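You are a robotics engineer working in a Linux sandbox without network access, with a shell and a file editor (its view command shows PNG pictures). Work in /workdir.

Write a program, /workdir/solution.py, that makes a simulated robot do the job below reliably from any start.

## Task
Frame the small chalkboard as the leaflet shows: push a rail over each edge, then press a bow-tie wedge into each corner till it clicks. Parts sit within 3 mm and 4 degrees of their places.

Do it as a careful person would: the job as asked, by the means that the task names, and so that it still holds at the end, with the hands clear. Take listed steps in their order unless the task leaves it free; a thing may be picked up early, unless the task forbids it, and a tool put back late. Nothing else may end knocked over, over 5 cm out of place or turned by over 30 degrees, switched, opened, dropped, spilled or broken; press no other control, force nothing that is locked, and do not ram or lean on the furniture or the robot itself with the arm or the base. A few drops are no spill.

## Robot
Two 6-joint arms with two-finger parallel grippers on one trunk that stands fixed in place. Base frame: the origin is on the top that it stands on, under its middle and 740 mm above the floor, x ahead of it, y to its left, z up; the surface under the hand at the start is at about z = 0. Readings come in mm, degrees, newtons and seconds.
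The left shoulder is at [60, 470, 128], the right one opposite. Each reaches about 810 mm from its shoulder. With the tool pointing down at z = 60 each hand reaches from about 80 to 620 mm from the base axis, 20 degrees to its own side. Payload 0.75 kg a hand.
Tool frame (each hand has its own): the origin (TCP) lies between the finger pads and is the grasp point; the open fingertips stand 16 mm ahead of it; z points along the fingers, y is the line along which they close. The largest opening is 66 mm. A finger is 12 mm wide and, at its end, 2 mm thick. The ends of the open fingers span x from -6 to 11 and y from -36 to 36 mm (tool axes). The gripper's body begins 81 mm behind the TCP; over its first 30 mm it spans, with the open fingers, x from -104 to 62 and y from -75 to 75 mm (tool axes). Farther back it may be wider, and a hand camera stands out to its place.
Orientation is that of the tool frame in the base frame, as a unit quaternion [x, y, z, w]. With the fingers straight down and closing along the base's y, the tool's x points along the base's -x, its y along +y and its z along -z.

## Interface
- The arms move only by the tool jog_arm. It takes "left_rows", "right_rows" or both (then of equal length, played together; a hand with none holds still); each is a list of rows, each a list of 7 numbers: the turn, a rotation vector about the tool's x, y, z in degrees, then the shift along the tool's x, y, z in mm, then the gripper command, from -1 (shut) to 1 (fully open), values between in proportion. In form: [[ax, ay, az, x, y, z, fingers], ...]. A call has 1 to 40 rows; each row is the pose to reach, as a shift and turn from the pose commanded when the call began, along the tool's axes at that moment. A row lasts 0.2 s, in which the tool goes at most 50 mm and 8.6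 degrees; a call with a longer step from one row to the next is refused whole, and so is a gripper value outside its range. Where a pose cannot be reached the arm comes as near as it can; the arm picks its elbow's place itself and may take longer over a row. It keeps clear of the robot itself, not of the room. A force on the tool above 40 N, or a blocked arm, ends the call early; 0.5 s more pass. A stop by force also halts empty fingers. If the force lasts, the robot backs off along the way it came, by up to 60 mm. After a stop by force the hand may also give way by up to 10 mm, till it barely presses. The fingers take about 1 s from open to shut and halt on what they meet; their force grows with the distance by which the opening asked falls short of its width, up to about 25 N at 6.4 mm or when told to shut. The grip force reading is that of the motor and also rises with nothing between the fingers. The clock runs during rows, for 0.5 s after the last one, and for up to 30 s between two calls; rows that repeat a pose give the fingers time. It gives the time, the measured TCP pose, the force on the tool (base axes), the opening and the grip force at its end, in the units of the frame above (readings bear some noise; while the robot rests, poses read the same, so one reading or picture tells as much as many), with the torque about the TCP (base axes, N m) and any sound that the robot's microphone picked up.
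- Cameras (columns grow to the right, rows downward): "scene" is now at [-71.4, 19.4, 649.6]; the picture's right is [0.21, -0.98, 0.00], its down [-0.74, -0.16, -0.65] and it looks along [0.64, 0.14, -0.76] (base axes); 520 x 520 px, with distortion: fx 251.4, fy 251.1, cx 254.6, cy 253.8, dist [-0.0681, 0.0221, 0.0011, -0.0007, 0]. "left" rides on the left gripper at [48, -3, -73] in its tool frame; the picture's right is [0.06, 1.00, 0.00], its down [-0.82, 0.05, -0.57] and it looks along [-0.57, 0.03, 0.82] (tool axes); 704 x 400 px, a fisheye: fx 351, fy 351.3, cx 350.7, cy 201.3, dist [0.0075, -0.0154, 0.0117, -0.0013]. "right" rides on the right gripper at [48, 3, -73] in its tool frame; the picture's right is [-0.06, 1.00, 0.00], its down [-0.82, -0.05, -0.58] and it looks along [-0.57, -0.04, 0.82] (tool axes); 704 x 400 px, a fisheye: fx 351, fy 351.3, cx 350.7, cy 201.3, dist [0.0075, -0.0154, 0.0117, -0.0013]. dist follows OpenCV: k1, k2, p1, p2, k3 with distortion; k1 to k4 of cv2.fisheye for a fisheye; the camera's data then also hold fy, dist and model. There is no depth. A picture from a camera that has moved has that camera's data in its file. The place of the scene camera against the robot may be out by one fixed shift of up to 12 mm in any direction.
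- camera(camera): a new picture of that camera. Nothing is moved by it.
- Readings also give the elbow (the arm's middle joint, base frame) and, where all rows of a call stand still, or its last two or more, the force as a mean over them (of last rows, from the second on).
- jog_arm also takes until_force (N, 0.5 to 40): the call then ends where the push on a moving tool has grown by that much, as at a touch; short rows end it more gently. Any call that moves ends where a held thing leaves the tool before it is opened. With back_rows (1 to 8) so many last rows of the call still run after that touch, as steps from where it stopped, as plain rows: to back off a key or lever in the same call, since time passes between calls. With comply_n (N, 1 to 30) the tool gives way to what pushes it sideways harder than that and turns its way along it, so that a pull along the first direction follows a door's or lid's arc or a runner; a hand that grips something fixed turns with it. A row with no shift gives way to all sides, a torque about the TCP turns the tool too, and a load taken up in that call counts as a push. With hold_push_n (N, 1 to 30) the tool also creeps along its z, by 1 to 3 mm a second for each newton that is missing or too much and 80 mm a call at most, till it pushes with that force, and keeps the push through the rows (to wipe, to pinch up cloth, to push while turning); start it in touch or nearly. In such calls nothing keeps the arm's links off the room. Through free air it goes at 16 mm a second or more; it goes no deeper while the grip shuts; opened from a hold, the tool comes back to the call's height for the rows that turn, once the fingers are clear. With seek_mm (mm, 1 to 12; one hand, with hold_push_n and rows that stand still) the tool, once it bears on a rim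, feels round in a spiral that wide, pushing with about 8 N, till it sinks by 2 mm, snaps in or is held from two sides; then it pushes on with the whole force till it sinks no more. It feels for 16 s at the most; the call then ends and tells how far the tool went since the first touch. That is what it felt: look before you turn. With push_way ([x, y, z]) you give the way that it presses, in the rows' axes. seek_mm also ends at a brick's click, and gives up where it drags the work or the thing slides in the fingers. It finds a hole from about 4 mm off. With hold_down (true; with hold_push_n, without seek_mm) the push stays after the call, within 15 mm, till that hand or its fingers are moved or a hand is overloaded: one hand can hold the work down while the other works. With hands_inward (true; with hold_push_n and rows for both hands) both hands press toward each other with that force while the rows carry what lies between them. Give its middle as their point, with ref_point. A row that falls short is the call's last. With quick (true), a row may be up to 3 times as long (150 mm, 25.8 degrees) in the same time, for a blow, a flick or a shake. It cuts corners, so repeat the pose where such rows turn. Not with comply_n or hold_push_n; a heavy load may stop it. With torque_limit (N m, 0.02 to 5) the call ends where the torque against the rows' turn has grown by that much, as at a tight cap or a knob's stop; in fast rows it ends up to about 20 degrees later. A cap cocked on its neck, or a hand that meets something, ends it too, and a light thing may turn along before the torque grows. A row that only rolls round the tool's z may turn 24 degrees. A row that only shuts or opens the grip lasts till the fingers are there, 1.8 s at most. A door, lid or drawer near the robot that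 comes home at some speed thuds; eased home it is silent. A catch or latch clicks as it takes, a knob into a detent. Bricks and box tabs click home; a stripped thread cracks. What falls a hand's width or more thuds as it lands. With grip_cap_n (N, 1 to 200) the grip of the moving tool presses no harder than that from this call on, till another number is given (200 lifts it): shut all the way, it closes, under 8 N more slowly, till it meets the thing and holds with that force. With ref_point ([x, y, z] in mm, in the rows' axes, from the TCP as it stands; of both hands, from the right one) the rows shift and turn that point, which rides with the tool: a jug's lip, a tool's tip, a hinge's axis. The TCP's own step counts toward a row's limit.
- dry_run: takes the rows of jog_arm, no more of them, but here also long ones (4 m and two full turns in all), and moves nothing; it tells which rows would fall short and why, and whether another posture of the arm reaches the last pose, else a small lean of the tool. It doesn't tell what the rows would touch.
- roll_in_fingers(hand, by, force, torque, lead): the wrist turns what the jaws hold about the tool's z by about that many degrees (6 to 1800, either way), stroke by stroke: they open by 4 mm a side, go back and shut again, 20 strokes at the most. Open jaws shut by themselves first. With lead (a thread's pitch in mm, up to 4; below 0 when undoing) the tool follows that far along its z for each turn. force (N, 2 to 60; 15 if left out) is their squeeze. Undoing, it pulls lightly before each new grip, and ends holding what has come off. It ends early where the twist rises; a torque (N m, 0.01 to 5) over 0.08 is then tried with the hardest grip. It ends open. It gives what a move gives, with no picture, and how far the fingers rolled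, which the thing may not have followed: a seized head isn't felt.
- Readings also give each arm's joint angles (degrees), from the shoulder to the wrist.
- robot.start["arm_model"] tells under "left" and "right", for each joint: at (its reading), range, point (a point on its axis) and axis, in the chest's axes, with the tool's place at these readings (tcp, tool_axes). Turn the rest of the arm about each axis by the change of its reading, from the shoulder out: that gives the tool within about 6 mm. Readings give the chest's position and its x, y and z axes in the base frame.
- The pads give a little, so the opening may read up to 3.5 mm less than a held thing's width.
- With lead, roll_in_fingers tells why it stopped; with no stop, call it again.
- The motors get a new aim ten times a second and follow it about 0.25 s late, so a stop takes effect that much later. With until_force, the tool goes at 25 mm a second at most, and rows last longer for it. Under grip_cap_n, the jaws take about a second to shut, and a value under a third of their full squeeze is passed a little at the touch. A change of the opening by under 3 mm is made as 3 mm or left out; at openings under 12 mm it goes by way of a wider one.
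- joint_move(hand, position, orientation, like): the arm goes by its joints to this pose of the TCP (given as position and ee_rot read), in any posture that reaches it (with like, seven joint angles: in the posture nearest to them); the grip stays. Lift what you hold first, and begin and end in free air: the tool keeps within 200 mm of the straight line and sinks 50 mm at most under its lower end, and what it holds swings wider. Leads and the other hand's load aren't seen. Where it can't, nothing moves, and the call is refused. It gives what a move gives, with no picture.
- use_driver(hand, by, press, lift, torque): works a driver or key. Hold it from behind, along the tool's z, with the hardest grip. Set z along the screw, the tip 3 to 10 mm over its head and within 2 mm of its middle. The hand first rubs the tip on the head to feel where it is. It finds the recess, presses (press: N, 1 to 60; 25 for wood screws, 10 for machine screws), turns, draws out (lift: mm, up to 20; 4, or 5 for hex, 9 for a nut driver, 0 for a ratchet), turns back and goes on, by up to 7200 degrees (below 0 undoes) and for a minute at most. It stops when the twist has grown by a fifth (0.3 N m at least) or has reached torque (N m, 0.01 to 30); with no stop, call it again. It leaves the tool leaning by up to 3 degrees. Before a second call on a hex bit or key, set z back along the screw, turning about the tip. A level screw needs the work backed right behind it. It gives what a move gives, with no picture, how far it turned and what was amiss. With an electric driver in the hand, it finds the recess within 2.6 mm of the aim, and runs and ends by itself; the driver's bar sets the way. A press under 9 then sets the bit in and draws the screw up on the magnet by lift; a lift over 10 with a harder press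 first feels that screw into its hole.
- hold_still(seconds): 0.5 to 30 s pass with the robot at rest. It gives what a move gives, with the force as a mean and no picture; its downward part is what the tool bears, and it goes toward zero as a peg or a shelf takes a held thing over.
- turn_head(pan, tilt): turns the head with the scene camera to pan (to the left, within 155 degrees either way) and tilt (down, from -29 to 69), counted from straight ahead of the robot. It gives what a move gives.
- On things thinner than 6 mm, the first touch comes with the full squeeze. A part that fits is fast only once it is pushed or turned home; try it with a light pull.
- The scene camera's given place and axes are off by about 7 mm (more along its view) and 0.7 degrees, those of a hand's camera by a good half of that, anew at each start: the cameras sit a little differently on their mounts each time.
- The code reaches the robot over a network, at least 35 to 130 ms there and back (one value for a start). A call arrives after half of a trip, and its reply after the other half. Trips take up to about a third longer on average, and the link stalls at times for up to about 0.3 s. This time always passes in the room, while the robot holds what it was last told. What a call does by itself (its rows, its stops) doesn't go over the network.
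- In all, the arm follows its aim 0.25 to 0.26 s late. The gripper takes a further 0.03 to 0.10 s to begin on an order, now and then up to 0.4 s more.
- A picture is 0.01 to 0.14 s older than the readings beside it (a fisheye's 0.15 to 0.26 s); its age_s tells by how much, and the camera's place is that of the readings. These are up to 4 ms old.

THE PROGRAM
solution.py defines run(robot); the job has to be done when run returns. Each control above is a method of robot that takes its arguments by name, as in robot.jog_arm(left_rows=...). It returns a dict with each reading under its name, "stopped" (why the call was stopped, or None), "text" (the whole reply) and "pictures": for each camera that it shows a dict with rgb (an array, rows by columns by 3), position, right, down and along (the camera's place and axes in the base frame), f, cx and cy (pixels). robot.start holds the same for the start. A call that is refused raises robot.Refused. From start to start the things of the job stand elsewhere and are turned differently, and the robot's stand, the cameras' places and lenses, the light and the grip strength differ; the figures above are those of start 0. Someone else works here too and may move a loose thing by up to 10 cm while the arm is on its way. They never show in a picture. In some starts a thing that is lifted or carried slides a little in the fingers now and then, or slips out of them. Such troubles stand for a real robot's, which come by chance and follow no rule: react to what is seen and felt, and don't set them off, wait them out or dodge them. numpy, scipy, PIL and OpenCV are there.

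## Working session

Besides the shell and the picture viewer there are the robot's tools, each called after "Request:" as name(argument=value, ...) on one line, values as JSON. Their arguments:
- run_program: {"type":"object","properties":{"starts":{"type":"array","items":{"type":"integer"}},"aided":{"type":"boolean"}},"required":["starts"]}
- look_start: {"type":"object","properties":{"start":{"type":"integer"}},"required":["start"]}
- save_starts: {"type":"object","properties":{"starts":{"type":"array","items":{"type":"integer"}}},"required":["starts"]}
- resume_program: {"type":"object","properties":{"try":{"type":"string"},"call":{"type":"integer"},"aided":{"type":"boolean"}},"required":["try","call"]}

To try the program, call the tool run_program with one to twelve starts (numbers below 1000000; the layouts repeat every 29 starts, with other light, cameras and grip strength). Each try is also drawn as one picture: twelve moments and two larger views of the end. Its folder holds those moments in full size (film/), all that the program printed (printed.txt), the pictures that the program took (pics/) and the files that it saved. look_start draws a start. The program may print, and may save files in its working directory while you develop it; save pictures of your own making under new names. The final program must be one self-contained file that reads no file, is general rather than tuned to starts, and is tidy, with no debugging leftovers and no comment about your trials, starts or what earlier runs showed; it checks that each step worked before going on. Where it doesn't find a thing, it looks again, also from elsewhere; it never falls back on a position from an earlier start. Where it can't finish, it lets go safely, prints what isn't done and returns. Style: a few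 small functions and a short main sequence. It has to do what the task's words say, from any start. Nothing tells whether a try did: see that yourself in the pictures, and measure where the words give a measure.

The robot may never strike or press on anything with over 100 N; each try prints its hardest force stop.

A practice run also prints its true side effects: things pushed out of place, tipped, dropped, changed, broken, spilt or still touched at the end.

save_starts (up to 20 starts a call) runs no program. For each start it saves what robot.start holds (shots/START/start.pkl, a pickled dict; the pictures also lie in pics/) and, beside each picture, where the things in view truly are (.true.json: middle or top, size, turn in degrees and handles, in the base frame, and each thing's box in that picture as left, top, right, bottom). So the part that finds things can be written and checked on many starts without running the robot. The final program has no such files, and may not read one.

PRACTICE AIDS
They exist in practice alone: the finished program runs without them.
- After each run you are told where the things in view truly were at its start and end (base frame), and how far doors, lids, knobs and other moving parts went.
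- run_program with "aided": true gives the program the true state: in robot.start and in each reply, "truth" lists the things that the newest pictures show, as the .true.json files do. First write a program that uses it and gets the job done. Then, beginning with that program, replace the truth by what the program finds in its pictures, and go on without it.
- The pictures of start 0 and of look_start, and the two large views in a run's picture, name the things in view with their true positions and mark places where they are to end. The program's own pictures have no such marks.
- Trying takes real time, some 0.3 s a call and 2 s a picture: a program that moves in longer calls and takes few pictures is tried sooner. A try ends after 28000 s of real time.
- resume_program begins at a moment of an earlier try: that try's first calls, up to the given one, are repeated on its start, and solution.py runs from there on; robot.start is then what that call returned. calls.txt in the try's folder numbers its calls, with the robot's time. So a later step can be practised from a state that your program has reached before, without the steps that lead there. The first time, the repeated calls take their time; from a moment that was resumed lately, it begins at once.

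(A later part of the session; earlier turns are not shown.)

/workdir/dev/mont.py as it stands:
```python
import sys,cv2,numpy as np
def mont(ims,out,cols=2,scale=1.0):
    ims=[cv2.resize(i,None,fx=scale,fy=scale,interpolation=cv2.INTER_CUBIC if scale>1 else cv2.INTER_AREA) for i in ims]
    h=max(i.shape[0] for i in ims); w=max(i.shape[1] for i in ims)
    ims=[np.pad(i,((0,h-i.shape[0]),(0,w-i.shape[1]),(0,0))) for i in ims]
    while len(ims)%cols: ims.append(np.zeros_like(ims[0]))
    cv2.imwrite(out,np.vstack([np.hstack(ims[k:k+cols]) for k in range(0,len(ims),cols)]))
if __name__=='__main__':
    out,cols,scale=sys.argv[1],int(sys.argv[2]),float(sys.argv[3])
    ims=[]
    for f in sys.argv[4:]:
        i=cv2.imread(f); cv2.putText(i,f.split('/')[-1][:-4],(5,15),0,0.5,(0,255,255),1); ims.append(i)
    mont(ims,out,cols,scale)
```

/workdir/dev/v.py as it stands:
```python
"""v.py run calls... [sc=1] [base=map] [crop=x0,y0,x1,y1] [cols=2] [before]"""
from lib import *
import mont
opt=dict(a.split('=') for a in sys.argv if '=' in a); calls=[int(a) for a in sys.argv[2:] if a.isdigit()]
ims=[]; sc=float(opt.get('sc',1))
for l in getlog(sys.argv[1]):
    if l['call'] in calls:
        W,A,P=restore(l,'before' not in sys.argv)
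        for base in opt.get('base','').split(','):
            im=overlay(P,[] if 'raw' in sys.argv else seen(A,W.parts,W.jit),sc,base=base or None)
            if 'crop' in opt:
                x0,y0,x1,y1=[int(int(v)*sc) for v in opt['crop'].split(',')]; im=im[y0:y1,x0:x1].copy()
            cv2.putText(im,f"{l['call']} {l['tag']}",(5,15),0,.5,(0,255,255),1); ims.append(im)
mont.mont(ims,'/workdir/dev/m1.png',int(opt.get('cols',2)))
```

```bash
cd /workdir && sed -i "s|def rundir(run): .*|def rundir(run): return sorted(glob.glob('/workdir/runs/%03d_start%s'%(int(str(run).split('/')[0]),(str(run)+'/*').split('/')[1])))[0]|" dev/lib.py && awk '$1>=318 && $1<=400' runs/035_start1/trace.txt | grep "fetch\|-> (\|grasp\|load\|set_down\|carry" | cut -c1-150; awk '$1>=271 && $1<=356' runs/035_start5/trace.txt | grep -v "\. move\|easiest\|survey\|-> [TB]\|look" | cut -c1-210; python dev/v.py 35/5 355 436 sc=2.5 crop=240,0,480,200 cols=2; cp dev/m1.png dev/m2.png;  python dev/v.py 35/3 274 411 sc=2.5 crop=240,0,480,200 cols=2; python -c "
import cv2,numpy as np
cv2.imwrite('dev/m1.png',np.vstack([cv2.imread('dev/m2.png'),cv2.imread('dev/m1.png')]))"
```

```text
324    fetch  W[594. 482.  72.] ([454.74  36.09  44.3 ] [454.74  36.09 224.3 ]) 16 (left)
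326       -> (left [ 0.    1.35 23.19]y90l10s0 [454.74  36.09 224.3 ]) 0.0s
329      grasp left [593.28 483.26  23.19] y155l10s0 28
336      load [1. 1.] [-0.07  0.85  0.96  0.15 -0.31 -0.19] w 26.8
336      carry left [454.74  36.09 224.3 ] 22
339        load [0.88 0.82] [ 0.01 -0.    0.29  0.09 -0.16 -0.22] w 26.8
357      carry left [454.94  35.49 224.22] 22
359        load [0.86 0.82] [-0.01  0.04  0.11 -0.02 -2.44 -0.1 ] w 26.8
374      carry left [454.51  36.35 224.31] 22
376        load [0.86 0.81] [-0.01  0.01  0.12 -0.17 -1.81  0.1 ] w 26.8
395      carry left [454.89  35.4  224.28] 22
397        load [0.94 0.91] [-0.    0.01  0.14  0.01 -0.79  0.05] w 26.8
397        !! carry Trouble('a part has slid to the fingertips')
400    set_down left [593.17 482.14  27.79] y155l10s-0
271  fit_wedge  0
271    close_corner  0
274      measure True [0.65 0.  ] B[354.68 180.51   0.98] jit 0.03 0.01
274         gaps [ 0.01 -0.24 -0.1 ] [-0.17  1.2   0.01] [-2.36  2.41 -0.39] [-1.77 -0.55  0.48]
274      slide_home  90 [-0.97  0.72]
276         -> (left [ 3.99 -0.   25.  ]y180l30s0 [446.67 182.1   90.98]) 0.0s
279          measure True [0.96 0.9 ] R[446.92 180.25  90.35] jit 0.13 0.05 [-0.09 -0.3  -0.4 ] [-1.5  -0.35 -0.39] [-1.86 -0.21 -0.65] [-0.95 -1.64 -0.02]
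279        grasp left [446.89 184.23  32.5 ] y-90l30s0 36
283        measure True [0.95 0.9 ] R[445.93 180.05  90.47] jit 0.35 0.04 [-0.12 -0.58 -0.45] [-1.61 -0.45 -0.39] [-2.07  0.77 -0.54] [-0.85 -1.59 -0.03]
285        measure True [0.95 0.95] R[445.75 179.9   90.48] jit 0.30 0.03 [-0.13 -0.65 -0.45] [-1.66 -0.56 -0.39] [-2.25  0.93 -0.53] [-0.77 -1.54 -0.04]
287        measure True [0.98 0.86] R[443.92 181.14  90.78] jit 0.11 0.06 [-0.12 -0.72 -0.45] [-1.72 -0.63 -0.39] [-0.98  2.73 -0.23] [-0.72 -1.5  -0.04]
289        measure True [0.94 0.9 ] R[444.16 181.63  90.94] jit 0.07 0.03 [-0.13 -0.74 -0.46] [-1.78 -0.63 -0.39] [-0.5   2.48 -0.07] [-0.71 -1.49 -0.04]
291        measure True [0.91 0.91] R[445.54 181.43  91.36] jit 0.27 0.04 [-0.14 -0.75 -0.47] [-1.88 -0.55 -0.38] [-0.7   1.12  0.34] [-0.74 -1.53 -0.04]
295          measure True [0.91 0.86] R[447.47 182.2   91.3 ] jit 0.05 0.07 [-0.14 -1.52 -0.54] [-2.06 -0.64 -0.47] [ 0.03 -0.82  0.28] [-0.72 -1.51 -0.04]
298      measure True [0.65 0.  ] B[354.67 180.51   1.02] jit 0.03 0.01
298         gaps [-0.49 -0.25 -0.05] [-3.7   1.38 -1.2 ] [-0.11  1.83  0.74] [-2.   -0.06  0.5 ]
298      slide_home  90 [-3.54 -1.75]
300         -> (left [ 3.99 -0.   25.  ]y180l30s0 [446.65 182.16  91.02]) 0.0s
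303          measure True [0.94 0.87] R[447.58 182.07  91.37] jit 0.04 0.02 [-0.14 -1.55 -0.42] [-1.93 -0.83 -0.51] [-0.11 -0.92  0.34] [-0.71 -1.5  -0.04]
303        grasp left [447.48 186.06  32.5 ] y-89l30s0 36
307        measure True [0.91 0.9 ] R[446.11 181.73  91.38] jit 0.29 0.04 [-0.15 -1.89 -0.48] [-2.02 -0.89 -0.51] [-0.43  0.54  0.35] [-0.67 -1.48 -0.04]
309        measure True [0.91 0.91] R[445.79 181.47  91.27] jit 0.24 0.02 [-0.16 -1.95 -0.48] [-2.05 -0.96 -0.51] [-0.7   0.86  0.24] [-0.64 -1.46 -0.04]
311        measure True [0.93 0.91] R[445.53 181.2   91.12] jit 0.20 0.01 [-0.16 -1.98 -0.47] [-2.06 -1.02 -0.51] [-0.97  1.12  0.08] [-0.61 -1.44 -0.04]
313        measure True [0.91 0.91] R[445.46 181.19  91.15] jit 0.18 0.02 [-0.16 -1.98 -0.47] [-2.06 -1.04 -0.5 ] [-0.99  1.19  0.11] [-0.59 -1.42 -0.05]
315        measure True [0.93 0.91] R[445.01 181.54  91.12] jit 0.14 0.01 [-0.16 -2.   -0.46] [-2.07 -1.08 -0.5 ] [-0.63  1.63  0.08] [-0.58 -1.41 -0.05]
319          measure True [0.98 0.9 ] R[444.22 181.33  90.51] jit 0.04 0.01 [-0.16 -2.1  -0.3 ] [-2.18 -1.09 -0.52] [-0.83  2.42 -0.53] [-0.58 -1.41 -0.05]
319        !! slide_home Trouble('a rail did not go over its edge')
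319      !! close_corner Trouble('a rail did not go over its edge')
319    !! fit_wedge Trouble('a rail did not go over its edge')
319  let_go right
319  let_go left
320  fit_wedge  0
320    close_corner  0
323      measure True [0.66 0.  ] B[354.64 180.55   1.03] jit 0.04 0.01
323         gaps [-0.38 -0.39  0.28] [-0.18 -1.7  -0.27] [ 0.75  3.08 -0.26] [-2.49  0.6   0.25]
323      slide_home  90 [ 1.09 -1.31]
325         -> (left [ 3.99 -0.   25.  ]y180l30s0 [446.62 182.2   91.03]) 0.0s
328          measure True [0.97 0.9 ] R[444.33 181.65  90.49] jit 0.06 0.03 [-0.16 -2.3  -0.34] [-2.07 -0.73 -0.56] [-0.51  2.3  -0.55] [-0.57 -1.4  -0.05]
328        grasp left [444.3  185.64  32.5 ] y-90l30s0 36
332        measure True [0.96 0.86] R[443.51 181.61  90.71] jit 0.29 0.04 [-0.18 -2.57 -0.36] [-2.21 -0.78 -0.56] [-0.55  3.12 -0.33] [-0.54 -1.39 -0.05]
334        measure True [0.88 0.86] R[445.21 180.65  91.02] jit 0.15 0.03 [-0.18 -2.61 -0.37] [-2.3  -0.8  -0.55] [-1.54  1.44 -0.02] [-0.52 -1.38 -0.05]
337          measure True [0.95 0.87] R[445.36 180.66  90.97] jit 0.11 0.05 [-0.18 -2.81 -0.3 ] [-2.74 -0.78 -0.55] [-1.53  1.29 -0.07] [-0.51 -1.37 -0.05]
340      measure True [0.7 0. ] B[354.63 180.54   1.04] jit 0.03 0.01
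340         gaps [-0.56  0.05  0.08] [-1.38  1.08 -0.57] [-0.14  3.41  0.25] [-2.93  1.1   0.25]
343    fetch  W[501. 545.  24.] ([444.22  90.83  45.95] [444.22  90.83 225.95]) 16 (left)
343      detours  W[501. 545.  24.] ([444.22  90.83  45.95] [444.22  90.83 225.95]) 16
343       -> <2100> 1.3s
345       -> (left [-0.   -1.34 23.9 ]y90l20s0 [444.22  90.83 225.95]) 0.0s
348        measure True [0.93 0.89] W[504.28 543.99  21.74] jit 0.03 0.01
348      grasp left [504.78 542.74  23.9 ] y112l20s0 28
353      load [0.53 0.38] [ 0.25  1.54 -0.    0.08 -0.06  0.55] w 26.9
353    insert left 0 [444.22  90.83 225.95]
353      carry left [444.22  90.83 225.95] 22
355        load [0.78 0.5 ] [ 0.09  0.11  0.28  0.51 -0.   -0.06] w 26.9
355      measure True [0.99 0.  ] B[354.36 180.66   1.05] jit 0.06 0.01 [-0.19 -2.82 -0.3 ] [-2.66 -1.03 -0.62] [-1.77  1.36  0.29] [-0.51 -1.37 -0.05]
355         gaps [-0.63 -0.3   0.32] [-1.38  1.09 -0.91] [-0.53  3.82  0.34] [-2.93  1.1   0.25]
355      lower_wedge left [444.26  90.41 225.89]
```

View /workdir/dev/m1.png

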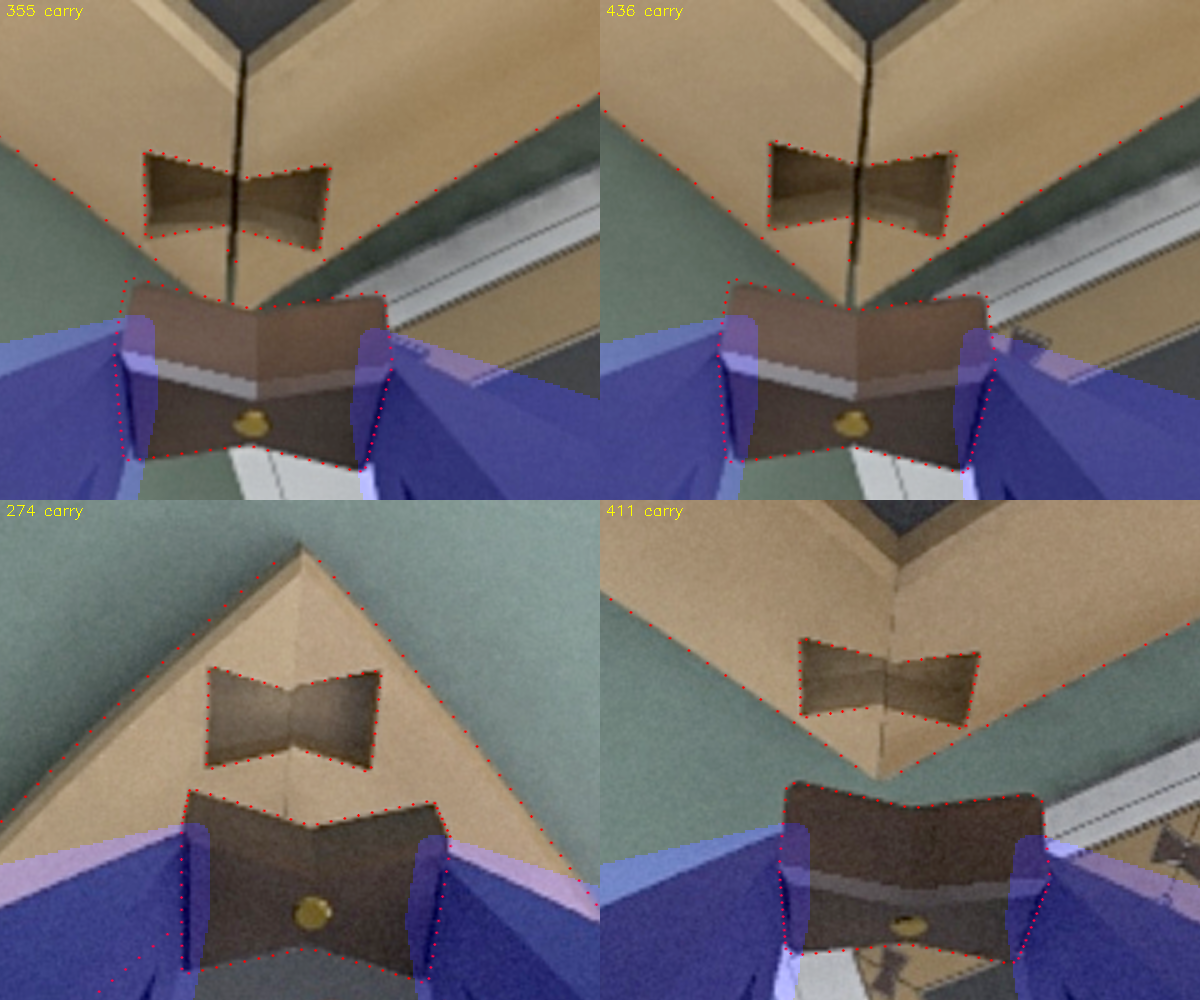

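```bash
cd /workdir; wc -l src/*.py dev/hooks.py; cat src/a_geometry.py src/b_shapes.py
```

```text
  101 src/a_geometry.py
   76 src/b_shapes.py
  176 src/c_pictures.py
  143 src/d_world.py
  226 src/e_arm.py
  114 src/f_finding.py
  207 src/g_handling.py
  139 src/h_fallen.py
  150 src/i_job.py
   45 src/j_main.py
  120 dev/hooks.py
 1497 total
"""Frames the chalkboard: four rails over its edges, then a wedge into each corner.

The head camera finds the parts. Each hand camera calibrates its arm on the board and
measures every part again before and after it is touched. The left hand assembles; the
right hand only brings over what the left cannot reach. Units: mm, degrees, newtons.
"""
import contextlib
import itertools

import cv2
import numpy as np
from scipy.linalg import block_diag
from scipy.ndimage import distance_transform_edt, gaussian_filter1d, map_coordinates
from scipy.spatial import ConvexHull
from scipy.spatial.transform import Rotation


class Trouble(Exception):
    """A step did not work."""


# ---------------------------------------------------------------- geometry

def turn(vector):
    return cv2.Rodrigues(np.radians(np.asarray(vector, float)))[0]


def rotvec(R):
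    return Rotation.from_matrix(R).as_rotvec(degrees=True)


def rx(a):
    return turn([a, 0, 0])


def ry(a):
    return turn([0, a, 0])


def rz(a):
    return turn([0, 0, a])


def wrap(a, period=360):
    return (a + period / 2) % period - period / 2


def bearing(v):
    return np.degrees(np.arctan2(v[1], v[0]))


def norm(v):
    return np.linalg.norm(v, axis=-1)


def on_mat(pose, z=0.0):
    """The point at height z over a pose (x, y, yaw)."""
    return np.array([pose[0], pose[1], z])


def shifted(pose, x, y, yaw=0.0):
    """The pose that lies at (x, y, yaw) as seen from the given one."""
    return pose + rz(pose[2]) @ [x, y, yaw]


def relative(pose, to):
    x, y, yaw = rz(-to[2]) @ (pose - to)
    return np.array([x, y, wrap(yaw)])


UP = np.array([0.0, 0.0, 1.0])
DOWN = np.diag([-1.0, 1.0, -1.0])
SHOULDER = np.array([60.0, 470.0, 128.0])
UPPER_ARM = np.array([59.55, 0.0, 300.04])
FOREARM, HAND = 300.0, 199.75
FLANGE = ry(-90) @ DOWN


def forward(side, q):
    """Tool position and axes at the joint angles q; side is 1 (left) or -1."""
    base = rz(-side * q[0])
    fore = base @ ry(q[1] + q[2] - 90)
    R = fore @ rx(-side * q[3]) @ ry(q[4]) @ rx(-side * q[5]) @ FLANGE
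    wrist = SHOULDER * [1, side, 1] + base @ ry(q[1]) @ UPPER_ARM + FOREARM * fore[:, 0]
    return wrist + HAND * R[:, 2], R


def inverse(side, p, R):
    """Joint angles for a tool pose; beyond its reach the arm is stretched out."""
    d = p - HAND * R[:, 2] - SHOULDER * [1, side, 1]
    upper = norm(UPPER_ARM)
    span = min(norm(d), upper + FOREARM - 1e-6)
    crank = np.arctan2(UPPER_ARM[0], UPPER_ARM[2])
    lift = np.arccos((upper**2 + span**2 - FOREARM**2) / (2 * upper * span))
    bend = np.arccos((upper**2 + FOREARM**2 - span**2) / (2 * upper * FOREARM))
    q2, q3 = np.degrees([np.arctan2(norm(d[:2]), d[2]) - lift - crank, np.pi - bend + crank])
    M = (rz(bearing(d)) @ ry(q2 + q3 - 90)).T @ R @ FLANGE.T
    return np.array([-side * bearing(d), q2, q3, -side * bearing([-M[2, 0], M[1, 0]]),
                     np.degrees(np.arccos(M[0, 0])), -side * bearing([M[0, 2], M[0, 1]])])


# ---------------------------------------------------------------- shapes

class Shape:
    """Points along the edges of a thing made of convex pieces (which may join at x = 0)."""

    def __init__(self, material, pieces, spacing, footprint=None, rims=()):
        self.material, self.footprint, self.pieces = material, footprint, np.array(pieces)
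        self.hull = np.unique(ConvexHull(np.vstack(pieces)).equations.round(4), axis=0)
        edges = []
        for corners in map(np.array, pieces):
            hull = ConvexHull(corners)
            faces = hull.equations[:, :3]
            for i, k in itertools.product(range(len(faces)), range(3)):
                j = hull.neighbors[i, k]
                a, b = corners[np.delete(hull.simplices[i], k)]
                if j > i and faces[i] @ faces[j] < 0.9999 and (a[0] or b[0]):
                    edges.append((a, b, faces[i], faces[j], False))
        for rim in map(np.array, rims):
            for a, b in zip(rim, rim[1:]):
                inward = rim.mean(0) - (a + b) / 2
                edges.append((a, b, UP, inward / norm(inward) - UP, True))
        rows = []
        for a, b, *rest in edges:
            n = max(1, int(norm(b - a) / (2 if rest[-1] else spacing)))
            rows += [(a + (b - a) * (k + 0.5) / n, (b - a) / norm(b - a), *rest) for k in range(n)]
        self.points, self.along, self.face, self.next_face, self.is_rim = map(np.array, zip(*rows))

    def outline(self, eye):
        """Which of the points lie on a contour as seen from eye."""
        sight = eye - self.points
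        return self.is_rim | ((sight * self.face).sum(1) * (sight * self.next_face).sum(1) < 0)

    def distance(self, points):
        """About how far points in the shape's frame are outside it."""
        return (points @ self.hull[:, :3].T + self.hull[:, 3]).max(-1)

    def hides(self, points, eye):
        """Which of the points are behind the shape or right beside it, as seen from eye."""
        rate = (eye - points) @ self.hull[:, :3].T + 1e-9
        crossing = (1.5 - points @ self.hull[:, :3].T - self.hull[:, 3]) / rate
        return np.where(rate < 0, crossing, 0).max(1).clip(0) < np.where(rate > 0, crossing, 1).min(1)


def pocket_rim(end):
    """Rim of the half socket in the mitre at one end (1 or -1) of a rail."""
    corners = [(5.25, 0), (9.2, 14.2), (-9.2, 14.2), (-5.25, 0)]
    return [[end * x, y, 22] for x, y, _ in (shifted(np.array([90, 2, 135]), *c) for c in corners)]


def wedge_half(end):
    """Corners of one half of a wedge, which is chamfered above and below."""
    return [[end * x, sign * (4.97 + x * 0.29 - inset), z] for z, inset in ((0, 1.4), (1.4, 0), (12.7, 0), (14, 1.3))
            for x in (0, 14.05 - inset) for sign in (-1, 1)]


def finger_tip(sign, width):
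    """Corners of the last 30 mm of a finger, in the tool frame."""
    return [[x, sign * (width / 2 + y), z]
            for xs, ys, z in [((9.1, -0.8), (-0.56, 1.06), 16), ((14.4, -14.1), (3.56, 16.5), -14)]
            for x in xs for y in ys]


RAIL_PROFILE = [(-18, 0), (18, 0), (18, 19.8), (15.8, 22), (-15.8, 22), (-18, 19.8)]
BOARD = Shape('slate', [list(itertools.product((-80, 80), (-80, 80), (6, 10)))], 5,
              [(-80, -80), (80, -80), (80, 80), (-80, 80)])
RAIL = Shape('brown', [[(end * (92 - y), y, z) for end in (-1, 1) for y, z in RAIL_PROFILE]], 4,
             [(-110, -18), (110, -18), (74, 18), (-74, 18)], [pocket_rim(1), pocket_rim(-1)])
WEDGE = Shape('walnut', [wedge_half(1), wedge_half(-1)], 1.5,
              [(-14, -9), (0, -5), (14, -9), (14, 9), (0, 5), (-14, 9)])
FINGERS = Shape('dark', [finger_tip(sign, 66) for sign in (-1, 1)], 2)
TIP = np.array([4.0, 0.0, 17.9])
HAND_POINTS = np.array([(x, sign * y, z) for sign in (-1, 1) for x, y, z in [
    (4, 27, 10), (-14, 37, -14), (14, 37, -14), (-28, 43, -60), (28, 43, -60), (-25, 75, -81), (25, 75, -81),
    (62, 10, -73), (-65, 35, -100), (-104, 35, -105), (-104, 35, -145), (45, 45, -200), (-45, 45, -200)]])
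```

```bash
cd /workdir; cat src/c_pictures.py src/d_world.py
```

```text
# ---------------------------------------------------------------- pictures

def above(value, limit, softness):
    return 0.5 + 0.5 * np.tanh((value - limit) / (2 * softness))


def sample(image, uv):
    uv = uv.astype(np.float32)
    return cv2.remap(image, uv[..., 0], uv[..., 1], cv2.INTER_LINEAR, borderValue=np.nan)


class Picture:
    """A picture with its lens and a map (0 to 1) for each material."""

    def __init__(self, data):
        self.data = data
        self.R = np.array([data['right'], data['down'], data['along']], float).T
        self.R = Rotation.from_matrix(self.R).as_matrix()
        self.p = np.array(data['position'], float)
        self.rgb = cv2.GaussianBlur(data['rgb'].astype(np.float32), (0, 0), 0.7) + 4
        r, g, b = np.log(self.rgb).transpose(2, 0, 1)
        green = (r - g < -0.08) & (b < g) & (g > 3.8)
        if green.sum() < 500:
            green[:] = True
        red, blue, light = (v - np.median(v[green]) for v in (r - g, b - g, g))
        brown = above(red, 0.25, 0.035)
        self.maps = {
            'light': light,
            'mat': above(-red, -0.09, 0.02),
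            'dark': above(-light, 0.3, 0.06),
            'brown': brown,
            'wood': brown * above(-blue, 0.17, 0.03),
            'walnut': above(red - blue, 0.17, 0.03) * above(blue, -0.22, 0.03) * above(-light, 0.25, 0.07),
            'slate': above(red, 0.08, 0.02) * above(blue, 0.03, 0.03) * above(-light, 0.25, 0.06)}

    def pixels(self, X):
        """Pixels of points given in the camera's frame."""
        d, k = self.data, self.data['dist']
        x, y, z = np.moveaxis(X, -1, 0)
        if d['model'] == 'fisheye':
            r = np.hypot(x, y) + 1e-9
            t = np.arctan2(r, z)
            gain = t * np.polyval([*k[::-1], 1], t * t) / r
            u, v = x * gain, y * gain
        else:
            x, y = x / np.maximum(z, 1), y / np.maximum(z, 1)
            r2 = x * x + y * y
            gain = np.polyval([k[4], k[1], k[0], 1], r2)
            u = x * gain + 2 * k[2] * x * y + k[3] * (r2 + 2 * x * x)
            v = y * gain + 2 * k[3] * x * y + k[2] * (r2 + 2 * y * y)
        return np.stack([u * d['f'] + d['cx'], v * d['fy'] + d['cy']], -1)

    def hide(self, points, margin):
        """Marks the hull of points (camera's frame) as not seen."""
        hull = cv2.convexHull(np.int32(np.round(self.pixels(points))))
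        for image in self.maps.values():
            cv2.fillConvexPoly(image, hull, np.nan)
            cv2.polylines(image, [hull], True, np.nan, 2 * margin)

    def from_above(self, material, grid, z):
        """A material's map over a grid of places at height z; NaN where it is not seen."""
        points = np.dstack([grid, np.full(grid.shape[:2], z)])
        return sample(self.maps[material], self.pixels((points - self.p) @ self.R))

    def edges(self, shape, R, t, others, reach):
        """Finds the contour of a shape at (R, t), among others, within reach pixels.

        Gives the points found, their pixels and normals, and the points that could have been seen."""
        X = shape.points @ R.T + t
        i = shape.outline(-R.T @ t) & (~shape.is_rim | (reach <= 6))
        for other, M, origin in others:
            # An edge does not show in front of a thing of its own colour either.
            depth = np.where(shape.is_rim | (other is not shape), 1, 3)[:, None]
            i &= ~other.hides((X * depth - origin) @ M, -origin @ M)
        i = np.flatnonzero(i)
        if not len(i):
            return i, np.zeros((0, 2)), np.zeros((0, 2)), i
        X = X[i]
        uv = self.pixels(X)
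        normal = (self.pixels(X + 0.1 * shape.along[i] @ R.T) - uv)[:, ::-1] * [1, -1]
        outward = self.pixels(X + 0.1 * (shape.face + shape.next_face)[i] @ R.T) - uv
        normal *= (np.sign((normal * outward).sum(1)) / (norm(normal) + 1e-9))[:, None]
        s = np.arange(-reach - 3, reach + 3.1, 0.5)
        lines = uv[:, None] + normal[:, None] * s[:, None]
        profile = np.where(shape.is_rim[i, None], 2 * sample(self.maps['light'], lines),
                           sample(self.maps[shape.material], lines))
        drop = -7.5 * gaussian_filter1d(profile, 2.5, order=1, mode='nearest', truncate=2.4)
        in_view = i[np.isfinite(drop[:, len(s) // 2])]
        drop = np.nan_to_num(drop)
        rows, columns = np.arange(len(uv)), np.arange(len(s))
        k = np.argmax(drop * np.exp(-0.5 * (s / reach)**2) * (abs(s) <= reach), 1)
        colours = np.nan_to_num(sample(self.rgb, lines))
        slope = norm(gaussian_filter1d(colours, 1.2, axis=1, order=1, mode='nearest'))
        peak = np.argmax(slope * (abs(columns - k[:, None]) <= 3), 1).clip(1, len(s) - 2)
        a, b, c = (slope[rows, peak + step] for step in (-1, 0, 1))
        found = (drop[rows, k] > 0.3) & (b >= a) & (b >= c)
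        offset = s[peak] + 0.25 * (a - c) / np.minimum(a - 2 * b + c, -1e-6)
        return i[found], (uv + normal * offset[:, None])[found], normal[found], in_view


def fit(picture, placed, x0, cov, reach, count=1):
    """Refines the estimate (x0, cov) till the first count of the things placed(x) match the picture.

    A thing is (shape, R, t). Gives the new estimate, the share of their contours that fits, and for
    the first thing that share among its lengthwise edges or among its other ones, whichever is less."""
    x0, prior = np.append(x0, 0.0), np.linalg.inv(block_diag(cov, 0.25))
    x = x0.copy()
    for reach in [r for r in (36, 24, 16, 10, 6, 4, 3, 2) if r <= reach]:
        things = placed(x[:-1])
        edges = [picture.edges(*things[k], things[:k] + things[k + 1:], reach) for k in range(count)]

        def misses(x):
            return [((picture.pixels(shape.points[i] @ R.T + t) - uv) * normal).sum(1) + x[-1]
                    for (shape, R, t), (i, uv, normal, _) in zip(placed(x[:-1]), edges)]

        miss = np.concatenate(misses(x))
        J = np.array([np.concatenate(misses(x + step)) - miss for step in 0.01 * np.eye(len(x))]).T / 0.01
        scale, start = max(0.5, reach / 6), x
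        for _ in range(8):
            weighted = J.T / (1 + ((miss + J @ (x - start)) / scale)**2) / max(1.25, scale)**2
            information = prior + weighted @ J
            x = start + np.linalg.solve(information, prior @ (x0 - start) - weighted @ miss)
    fitting, in_view = [e[0][abs(miss) < 1.2] for miss, e in zip(misses(x), edges)], [e[3] for e in edges]
    lengthwise = abs(things[0][0].along[:, 0]) > 0.9
    share = sum(map(len, fitting)) / max(sum(map(len, in_view)), 20)
    least = min(kind[fitting[0]].sum() / max(kind[in_view[0]].sum(), 8) for kind in (lengthwise, ~lengthwise))
    return x[:-1], np.linalg.inv(information)[:-1, :-1], share, least


def grid_around(centre, radius, cell):
    steps = np.arange(-(radius // cell), radius // cell + 1) * cell
    return np.stack(np.meshgrid(centre[0] + steps, centre[1] + steps), -1)


def stencil(shape, yaw, cell, grow=0.0):
    """Top view of a shape, grown by some mm, as a small map."""
    half = int((norm(np.array(shape.footprint)).max() + 14) / cell)
    image = np.zeros((8 * half + 4, 8 * half + 4), np.float32)
    corners = np.int32((np.array(shape.footprint) @ rz(yaw)[:2, :2].T * 4 / cell + 4 * half + 1.5) * 16)
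    cv2.fillPoly(image, [corners], 1, shift=4)
    if grow:
        cv2.polylines(image, [corners], True, 1, int(8 * grow / cell), shift=4)
    return cv2.resize(image, None, fx=0.25, fy=0.25, interpolation=cv2.INTER_AREA)


def search(picture, shape, centre, radius, others=(), yaws=None, cell=2.0):
    """Yields (score, pose) of a shape's matches within radius of centre, the best first."""
    material, heights, period, step = {BOARD: ('slate', [10], 90, 3), RAIL: ('brown', [1, 11, 20], 360, 3),
                                       WEDGE: ('walnut', [3, 12], 180, 12)}[shape]
    grid = grid_around(centre, radius + norm(np.array(shape.footprint)).max() + 14, cell)
    solid = np.min([picture.from_above(material, grid, z) for z in heights], 0)
    bare = np.max([picture.from_above('mat', grid, z) for z in heights], 0) if shape is WEDGE else 1 - solid
    solid, bare = np.nan_to_num(solid - 0.5), np.nan_to_num(bare - 0.5)
    best, best_yaw = np.full(solid.shape, -1.0), np.zeros(solid.shape)
    for yaw in np.arange(*(yaws or (0, period)), step):
        inside = stencil(shape, yaw, cell)
        ring = stencil(shape, yaw, cell, 9) - inside
        score = cv2.filter2D(solid, -1, inside / inside.sum()) + cv2.filter2D(bare, -1, ring / ring.sum())
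        best_yaw[score > best] = yaw
        best = np.maximum(best, score)
    best[norm(grid - centre[:2]) > radius] = -1
    for part in others:
        best[covered(grid, part.shape, part.pose, 6)] = -1
    while True:
        at = np.unravel_index(best.argmax(), best.shape)
        pose = np.append(grid[at], best_yaw[at])
        yield best[at], pose
        best[covered(grid, shape, pose, 16)] = -1


def covered(points, shape, pose, margin):
    """Which of the points (x, y) lie within a margin of the box round a shape."""
    local = (points[..., :2] - pose[:2]) @ rz(pose[2])[:2, :2]
    return (abs(local) <= np.max(np.abs(shape.footprint), 0) + margin).all(-1)


# ---------------------------------------------------------------- what is known

class World:
    """One joint estimate of the robot's errors and of the parts' poses, and what else stands about."""

    def __init__(self, robot):
        self.robot, self.x, self.cov = robot, np.zeros(0), np.zeros((0, 0))
        self.board, self.parts, self.rails, self.wedges = None, [], {}, {}
        self.room, self.stray, self.clicks = None, None, 0
        self.left, self.right, self.head = Arm(self, 'left'), Arm(self, 'right'), Head(self)

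    def add(self, sigmas):
        self.x = np.append(self.x, np.zeros(len(sigmas)))
        self.cov = block_diag(self.cov, np.diag(np.square(sigmas)))
        return slice(len(self.x) - len(sigmas), len(self.x))

    def frame(self):
        return [self.board, *self.rails.values()]

    def loose(self, shape=None):
        placed = self.frame() + list(self.wedges.values())
        return [part for part in self.parts if part not in placed and shape in (None, part.shape)]

    def others(self, part):
        return [other for other in self.parts if other is not part]

    def allow_shift(self, sigma):
        for part in self.frame():
            part.put(part.pose, sigma)

    def home(self, edge, out=0.0):
        """The pose of the rail of an edge, or that many mm short of it."""
        return shifted(shifted(self.board.pose, 0, 0, edge), 0, -92 - out)

    def pockets(self, corner):
        """The wedge's pose in the corner after an edge, by each of the two rails that meet there."""
        return (shifted(self.rails[corner].pose, 90, 2, 45),
                shifted(self.rails[(corner + 90) % 360].pose, -90, 2, -45))

    def socket(self, corner):
        one, other = self.pockets(corner)
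        return shifted(one, *relative(other, one) / 2)


class Part:
    """A thing that lies flat at height z, with its pose (x, y, yaw) kept in the world's estimate."""

    def __init__(self, world, shape, pose):
        self.world, self.shape, self.slot, self.z = world, shape, world.add(np.zeros(3)), 0.0
        self.put(pose, 6)

    @property
    def pose(self):
        return self.world.x[self.slot].copy()

    def put(self, pose, sigma):
        """The part may have moved: it is now about at pose."""
        world = self.world
        world.x[self.slot] = pose
        world.cov[self.slot, self.slot] += np.diag([1, 1, 9 if self.shape is WEDGE else 0.5]) * sigma**2
        if self not in world.parts:
            world.parts.append(self)

    def points(self, pose=None):
        pose = self.pose if pose is None else pose
        return self.shape.points @ rz(pose[2]).T + on_mat(pose, self.z)

    def distance(self, points):
        return self.shape.distance((points - on_mat(self.pose, self.z)) @ rz(self.pose[2]))


class Room:
    """The free space round all that is neither mat nor part, from one picture of the head camera."""
    CELL, LEVEL = 5.0, 10.0

    def __init__(self, picture, parts):
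        self.grid = grid_around((340, 130), 700, self.CELL)
        levels = np.arange(0, 300, self.LEVEL)
        standing = np.ones(self.grid.shape[:2], bool)
        for part in parts:
            standing &= ~covered(self.grid, part.shape, part.pose, 12)
        height = np.zeros(standing.shape)
        for z in levels:
            standing &= picture.from_above('mat', self.grid, z) < 0.2
            height += self.LEVEL * standing
        height[height < 25] = 0
        # The tall things are leaflets, which lean back from their foot.
        behind_foot = np.zeros(height.shape)
        for k in range(1, height.shape[1]):
            behind_foot[:, k] = (behind_foot[:, k - 1] + self.CELL) * (height[:, k] > 0)
        height = np.where(height > 200, np.minimum(height, 2 * behind_foot), height)
        self.free = self.CELL * np.array([distance_transform_edt(height <= z) - distance_transform_edt(height > z)
                                          for z in levels - self.LEVEL * (levels > 0)], np.float32)

    def clearance(self, points):
        """Level distance from each point to the nearest obstacle of its height."""
        cells = (points - on_mat(self.grid[0, 0])) / [self.CELL, self.CELL, self.LEVEL]
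        return map_coordinates(self.free, np.moveaxis(cells, -1, 0)[[2, 1, 0]], order=1, mode='nearest')


class Eye:
    """A camera whose errors are part of the world's estimate."""
    load = None

    def measure(self, picture, reach, part=None):
        """Fits the frame, and a part if one is given, to a picture; tells whether they are really there."""
        world, n = self.world, len(self.world.x)
        parts = list(dict.fromkeys([part or world.board] + world.frame()))
        everything = list(dict.fromkeys(parts + world.parts))
        in_hand = [self.load.seen()] if self.load else []

        def placed(x):
            p, R = self.camera(x)
            p, R = p + x[n:n + 3], turn(x[n + 3:]) @ R
            return [(part.shape, R.T @ rz(x[part.slot][2]), R.T @ (on_mat(x[part.slot], part.z) - p))
                    for part in everything] + in_hand

        jitter = np.diag(np.square([0.3] * 3 + [0.1] * 3))
        x, cov, share, least = fit(picture, placed, np.append(world.x, np.zeros(6)),
                                   block_diag(world.cov, jitter), reach, len(parts))
        good = least > 0.45 if part else share > 0.5
        if good:
            world.x, world.cov = x[:n].copy(), cov[:n, :n]
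        return good


class Head(Eye):
    def __init__(self, world):
        self.world, self.slot = world, world.add([9.0] * 3 + [0.7] * 3)
        self.pan = world.robot.start['head pan, tilt'][0]

    def picture(self, pan=0, tilt=55):
        self.world.robot.turn_head(pan=self.pan + pan, tilt=tilt)
        picture = Picture(self.world.robot.camera(camera='scene')['pictures']['scene'])
        self.stated = picture.p, picture.R
        picture.p, picture.R = self.camera()
        return picture

    def camera(self, x=None):
        errors = (self.world.x if x is None else x)[self.slot]
        return self.stated[0] + errors[:3], self.stated[1] @ turn(errors[3:])
```

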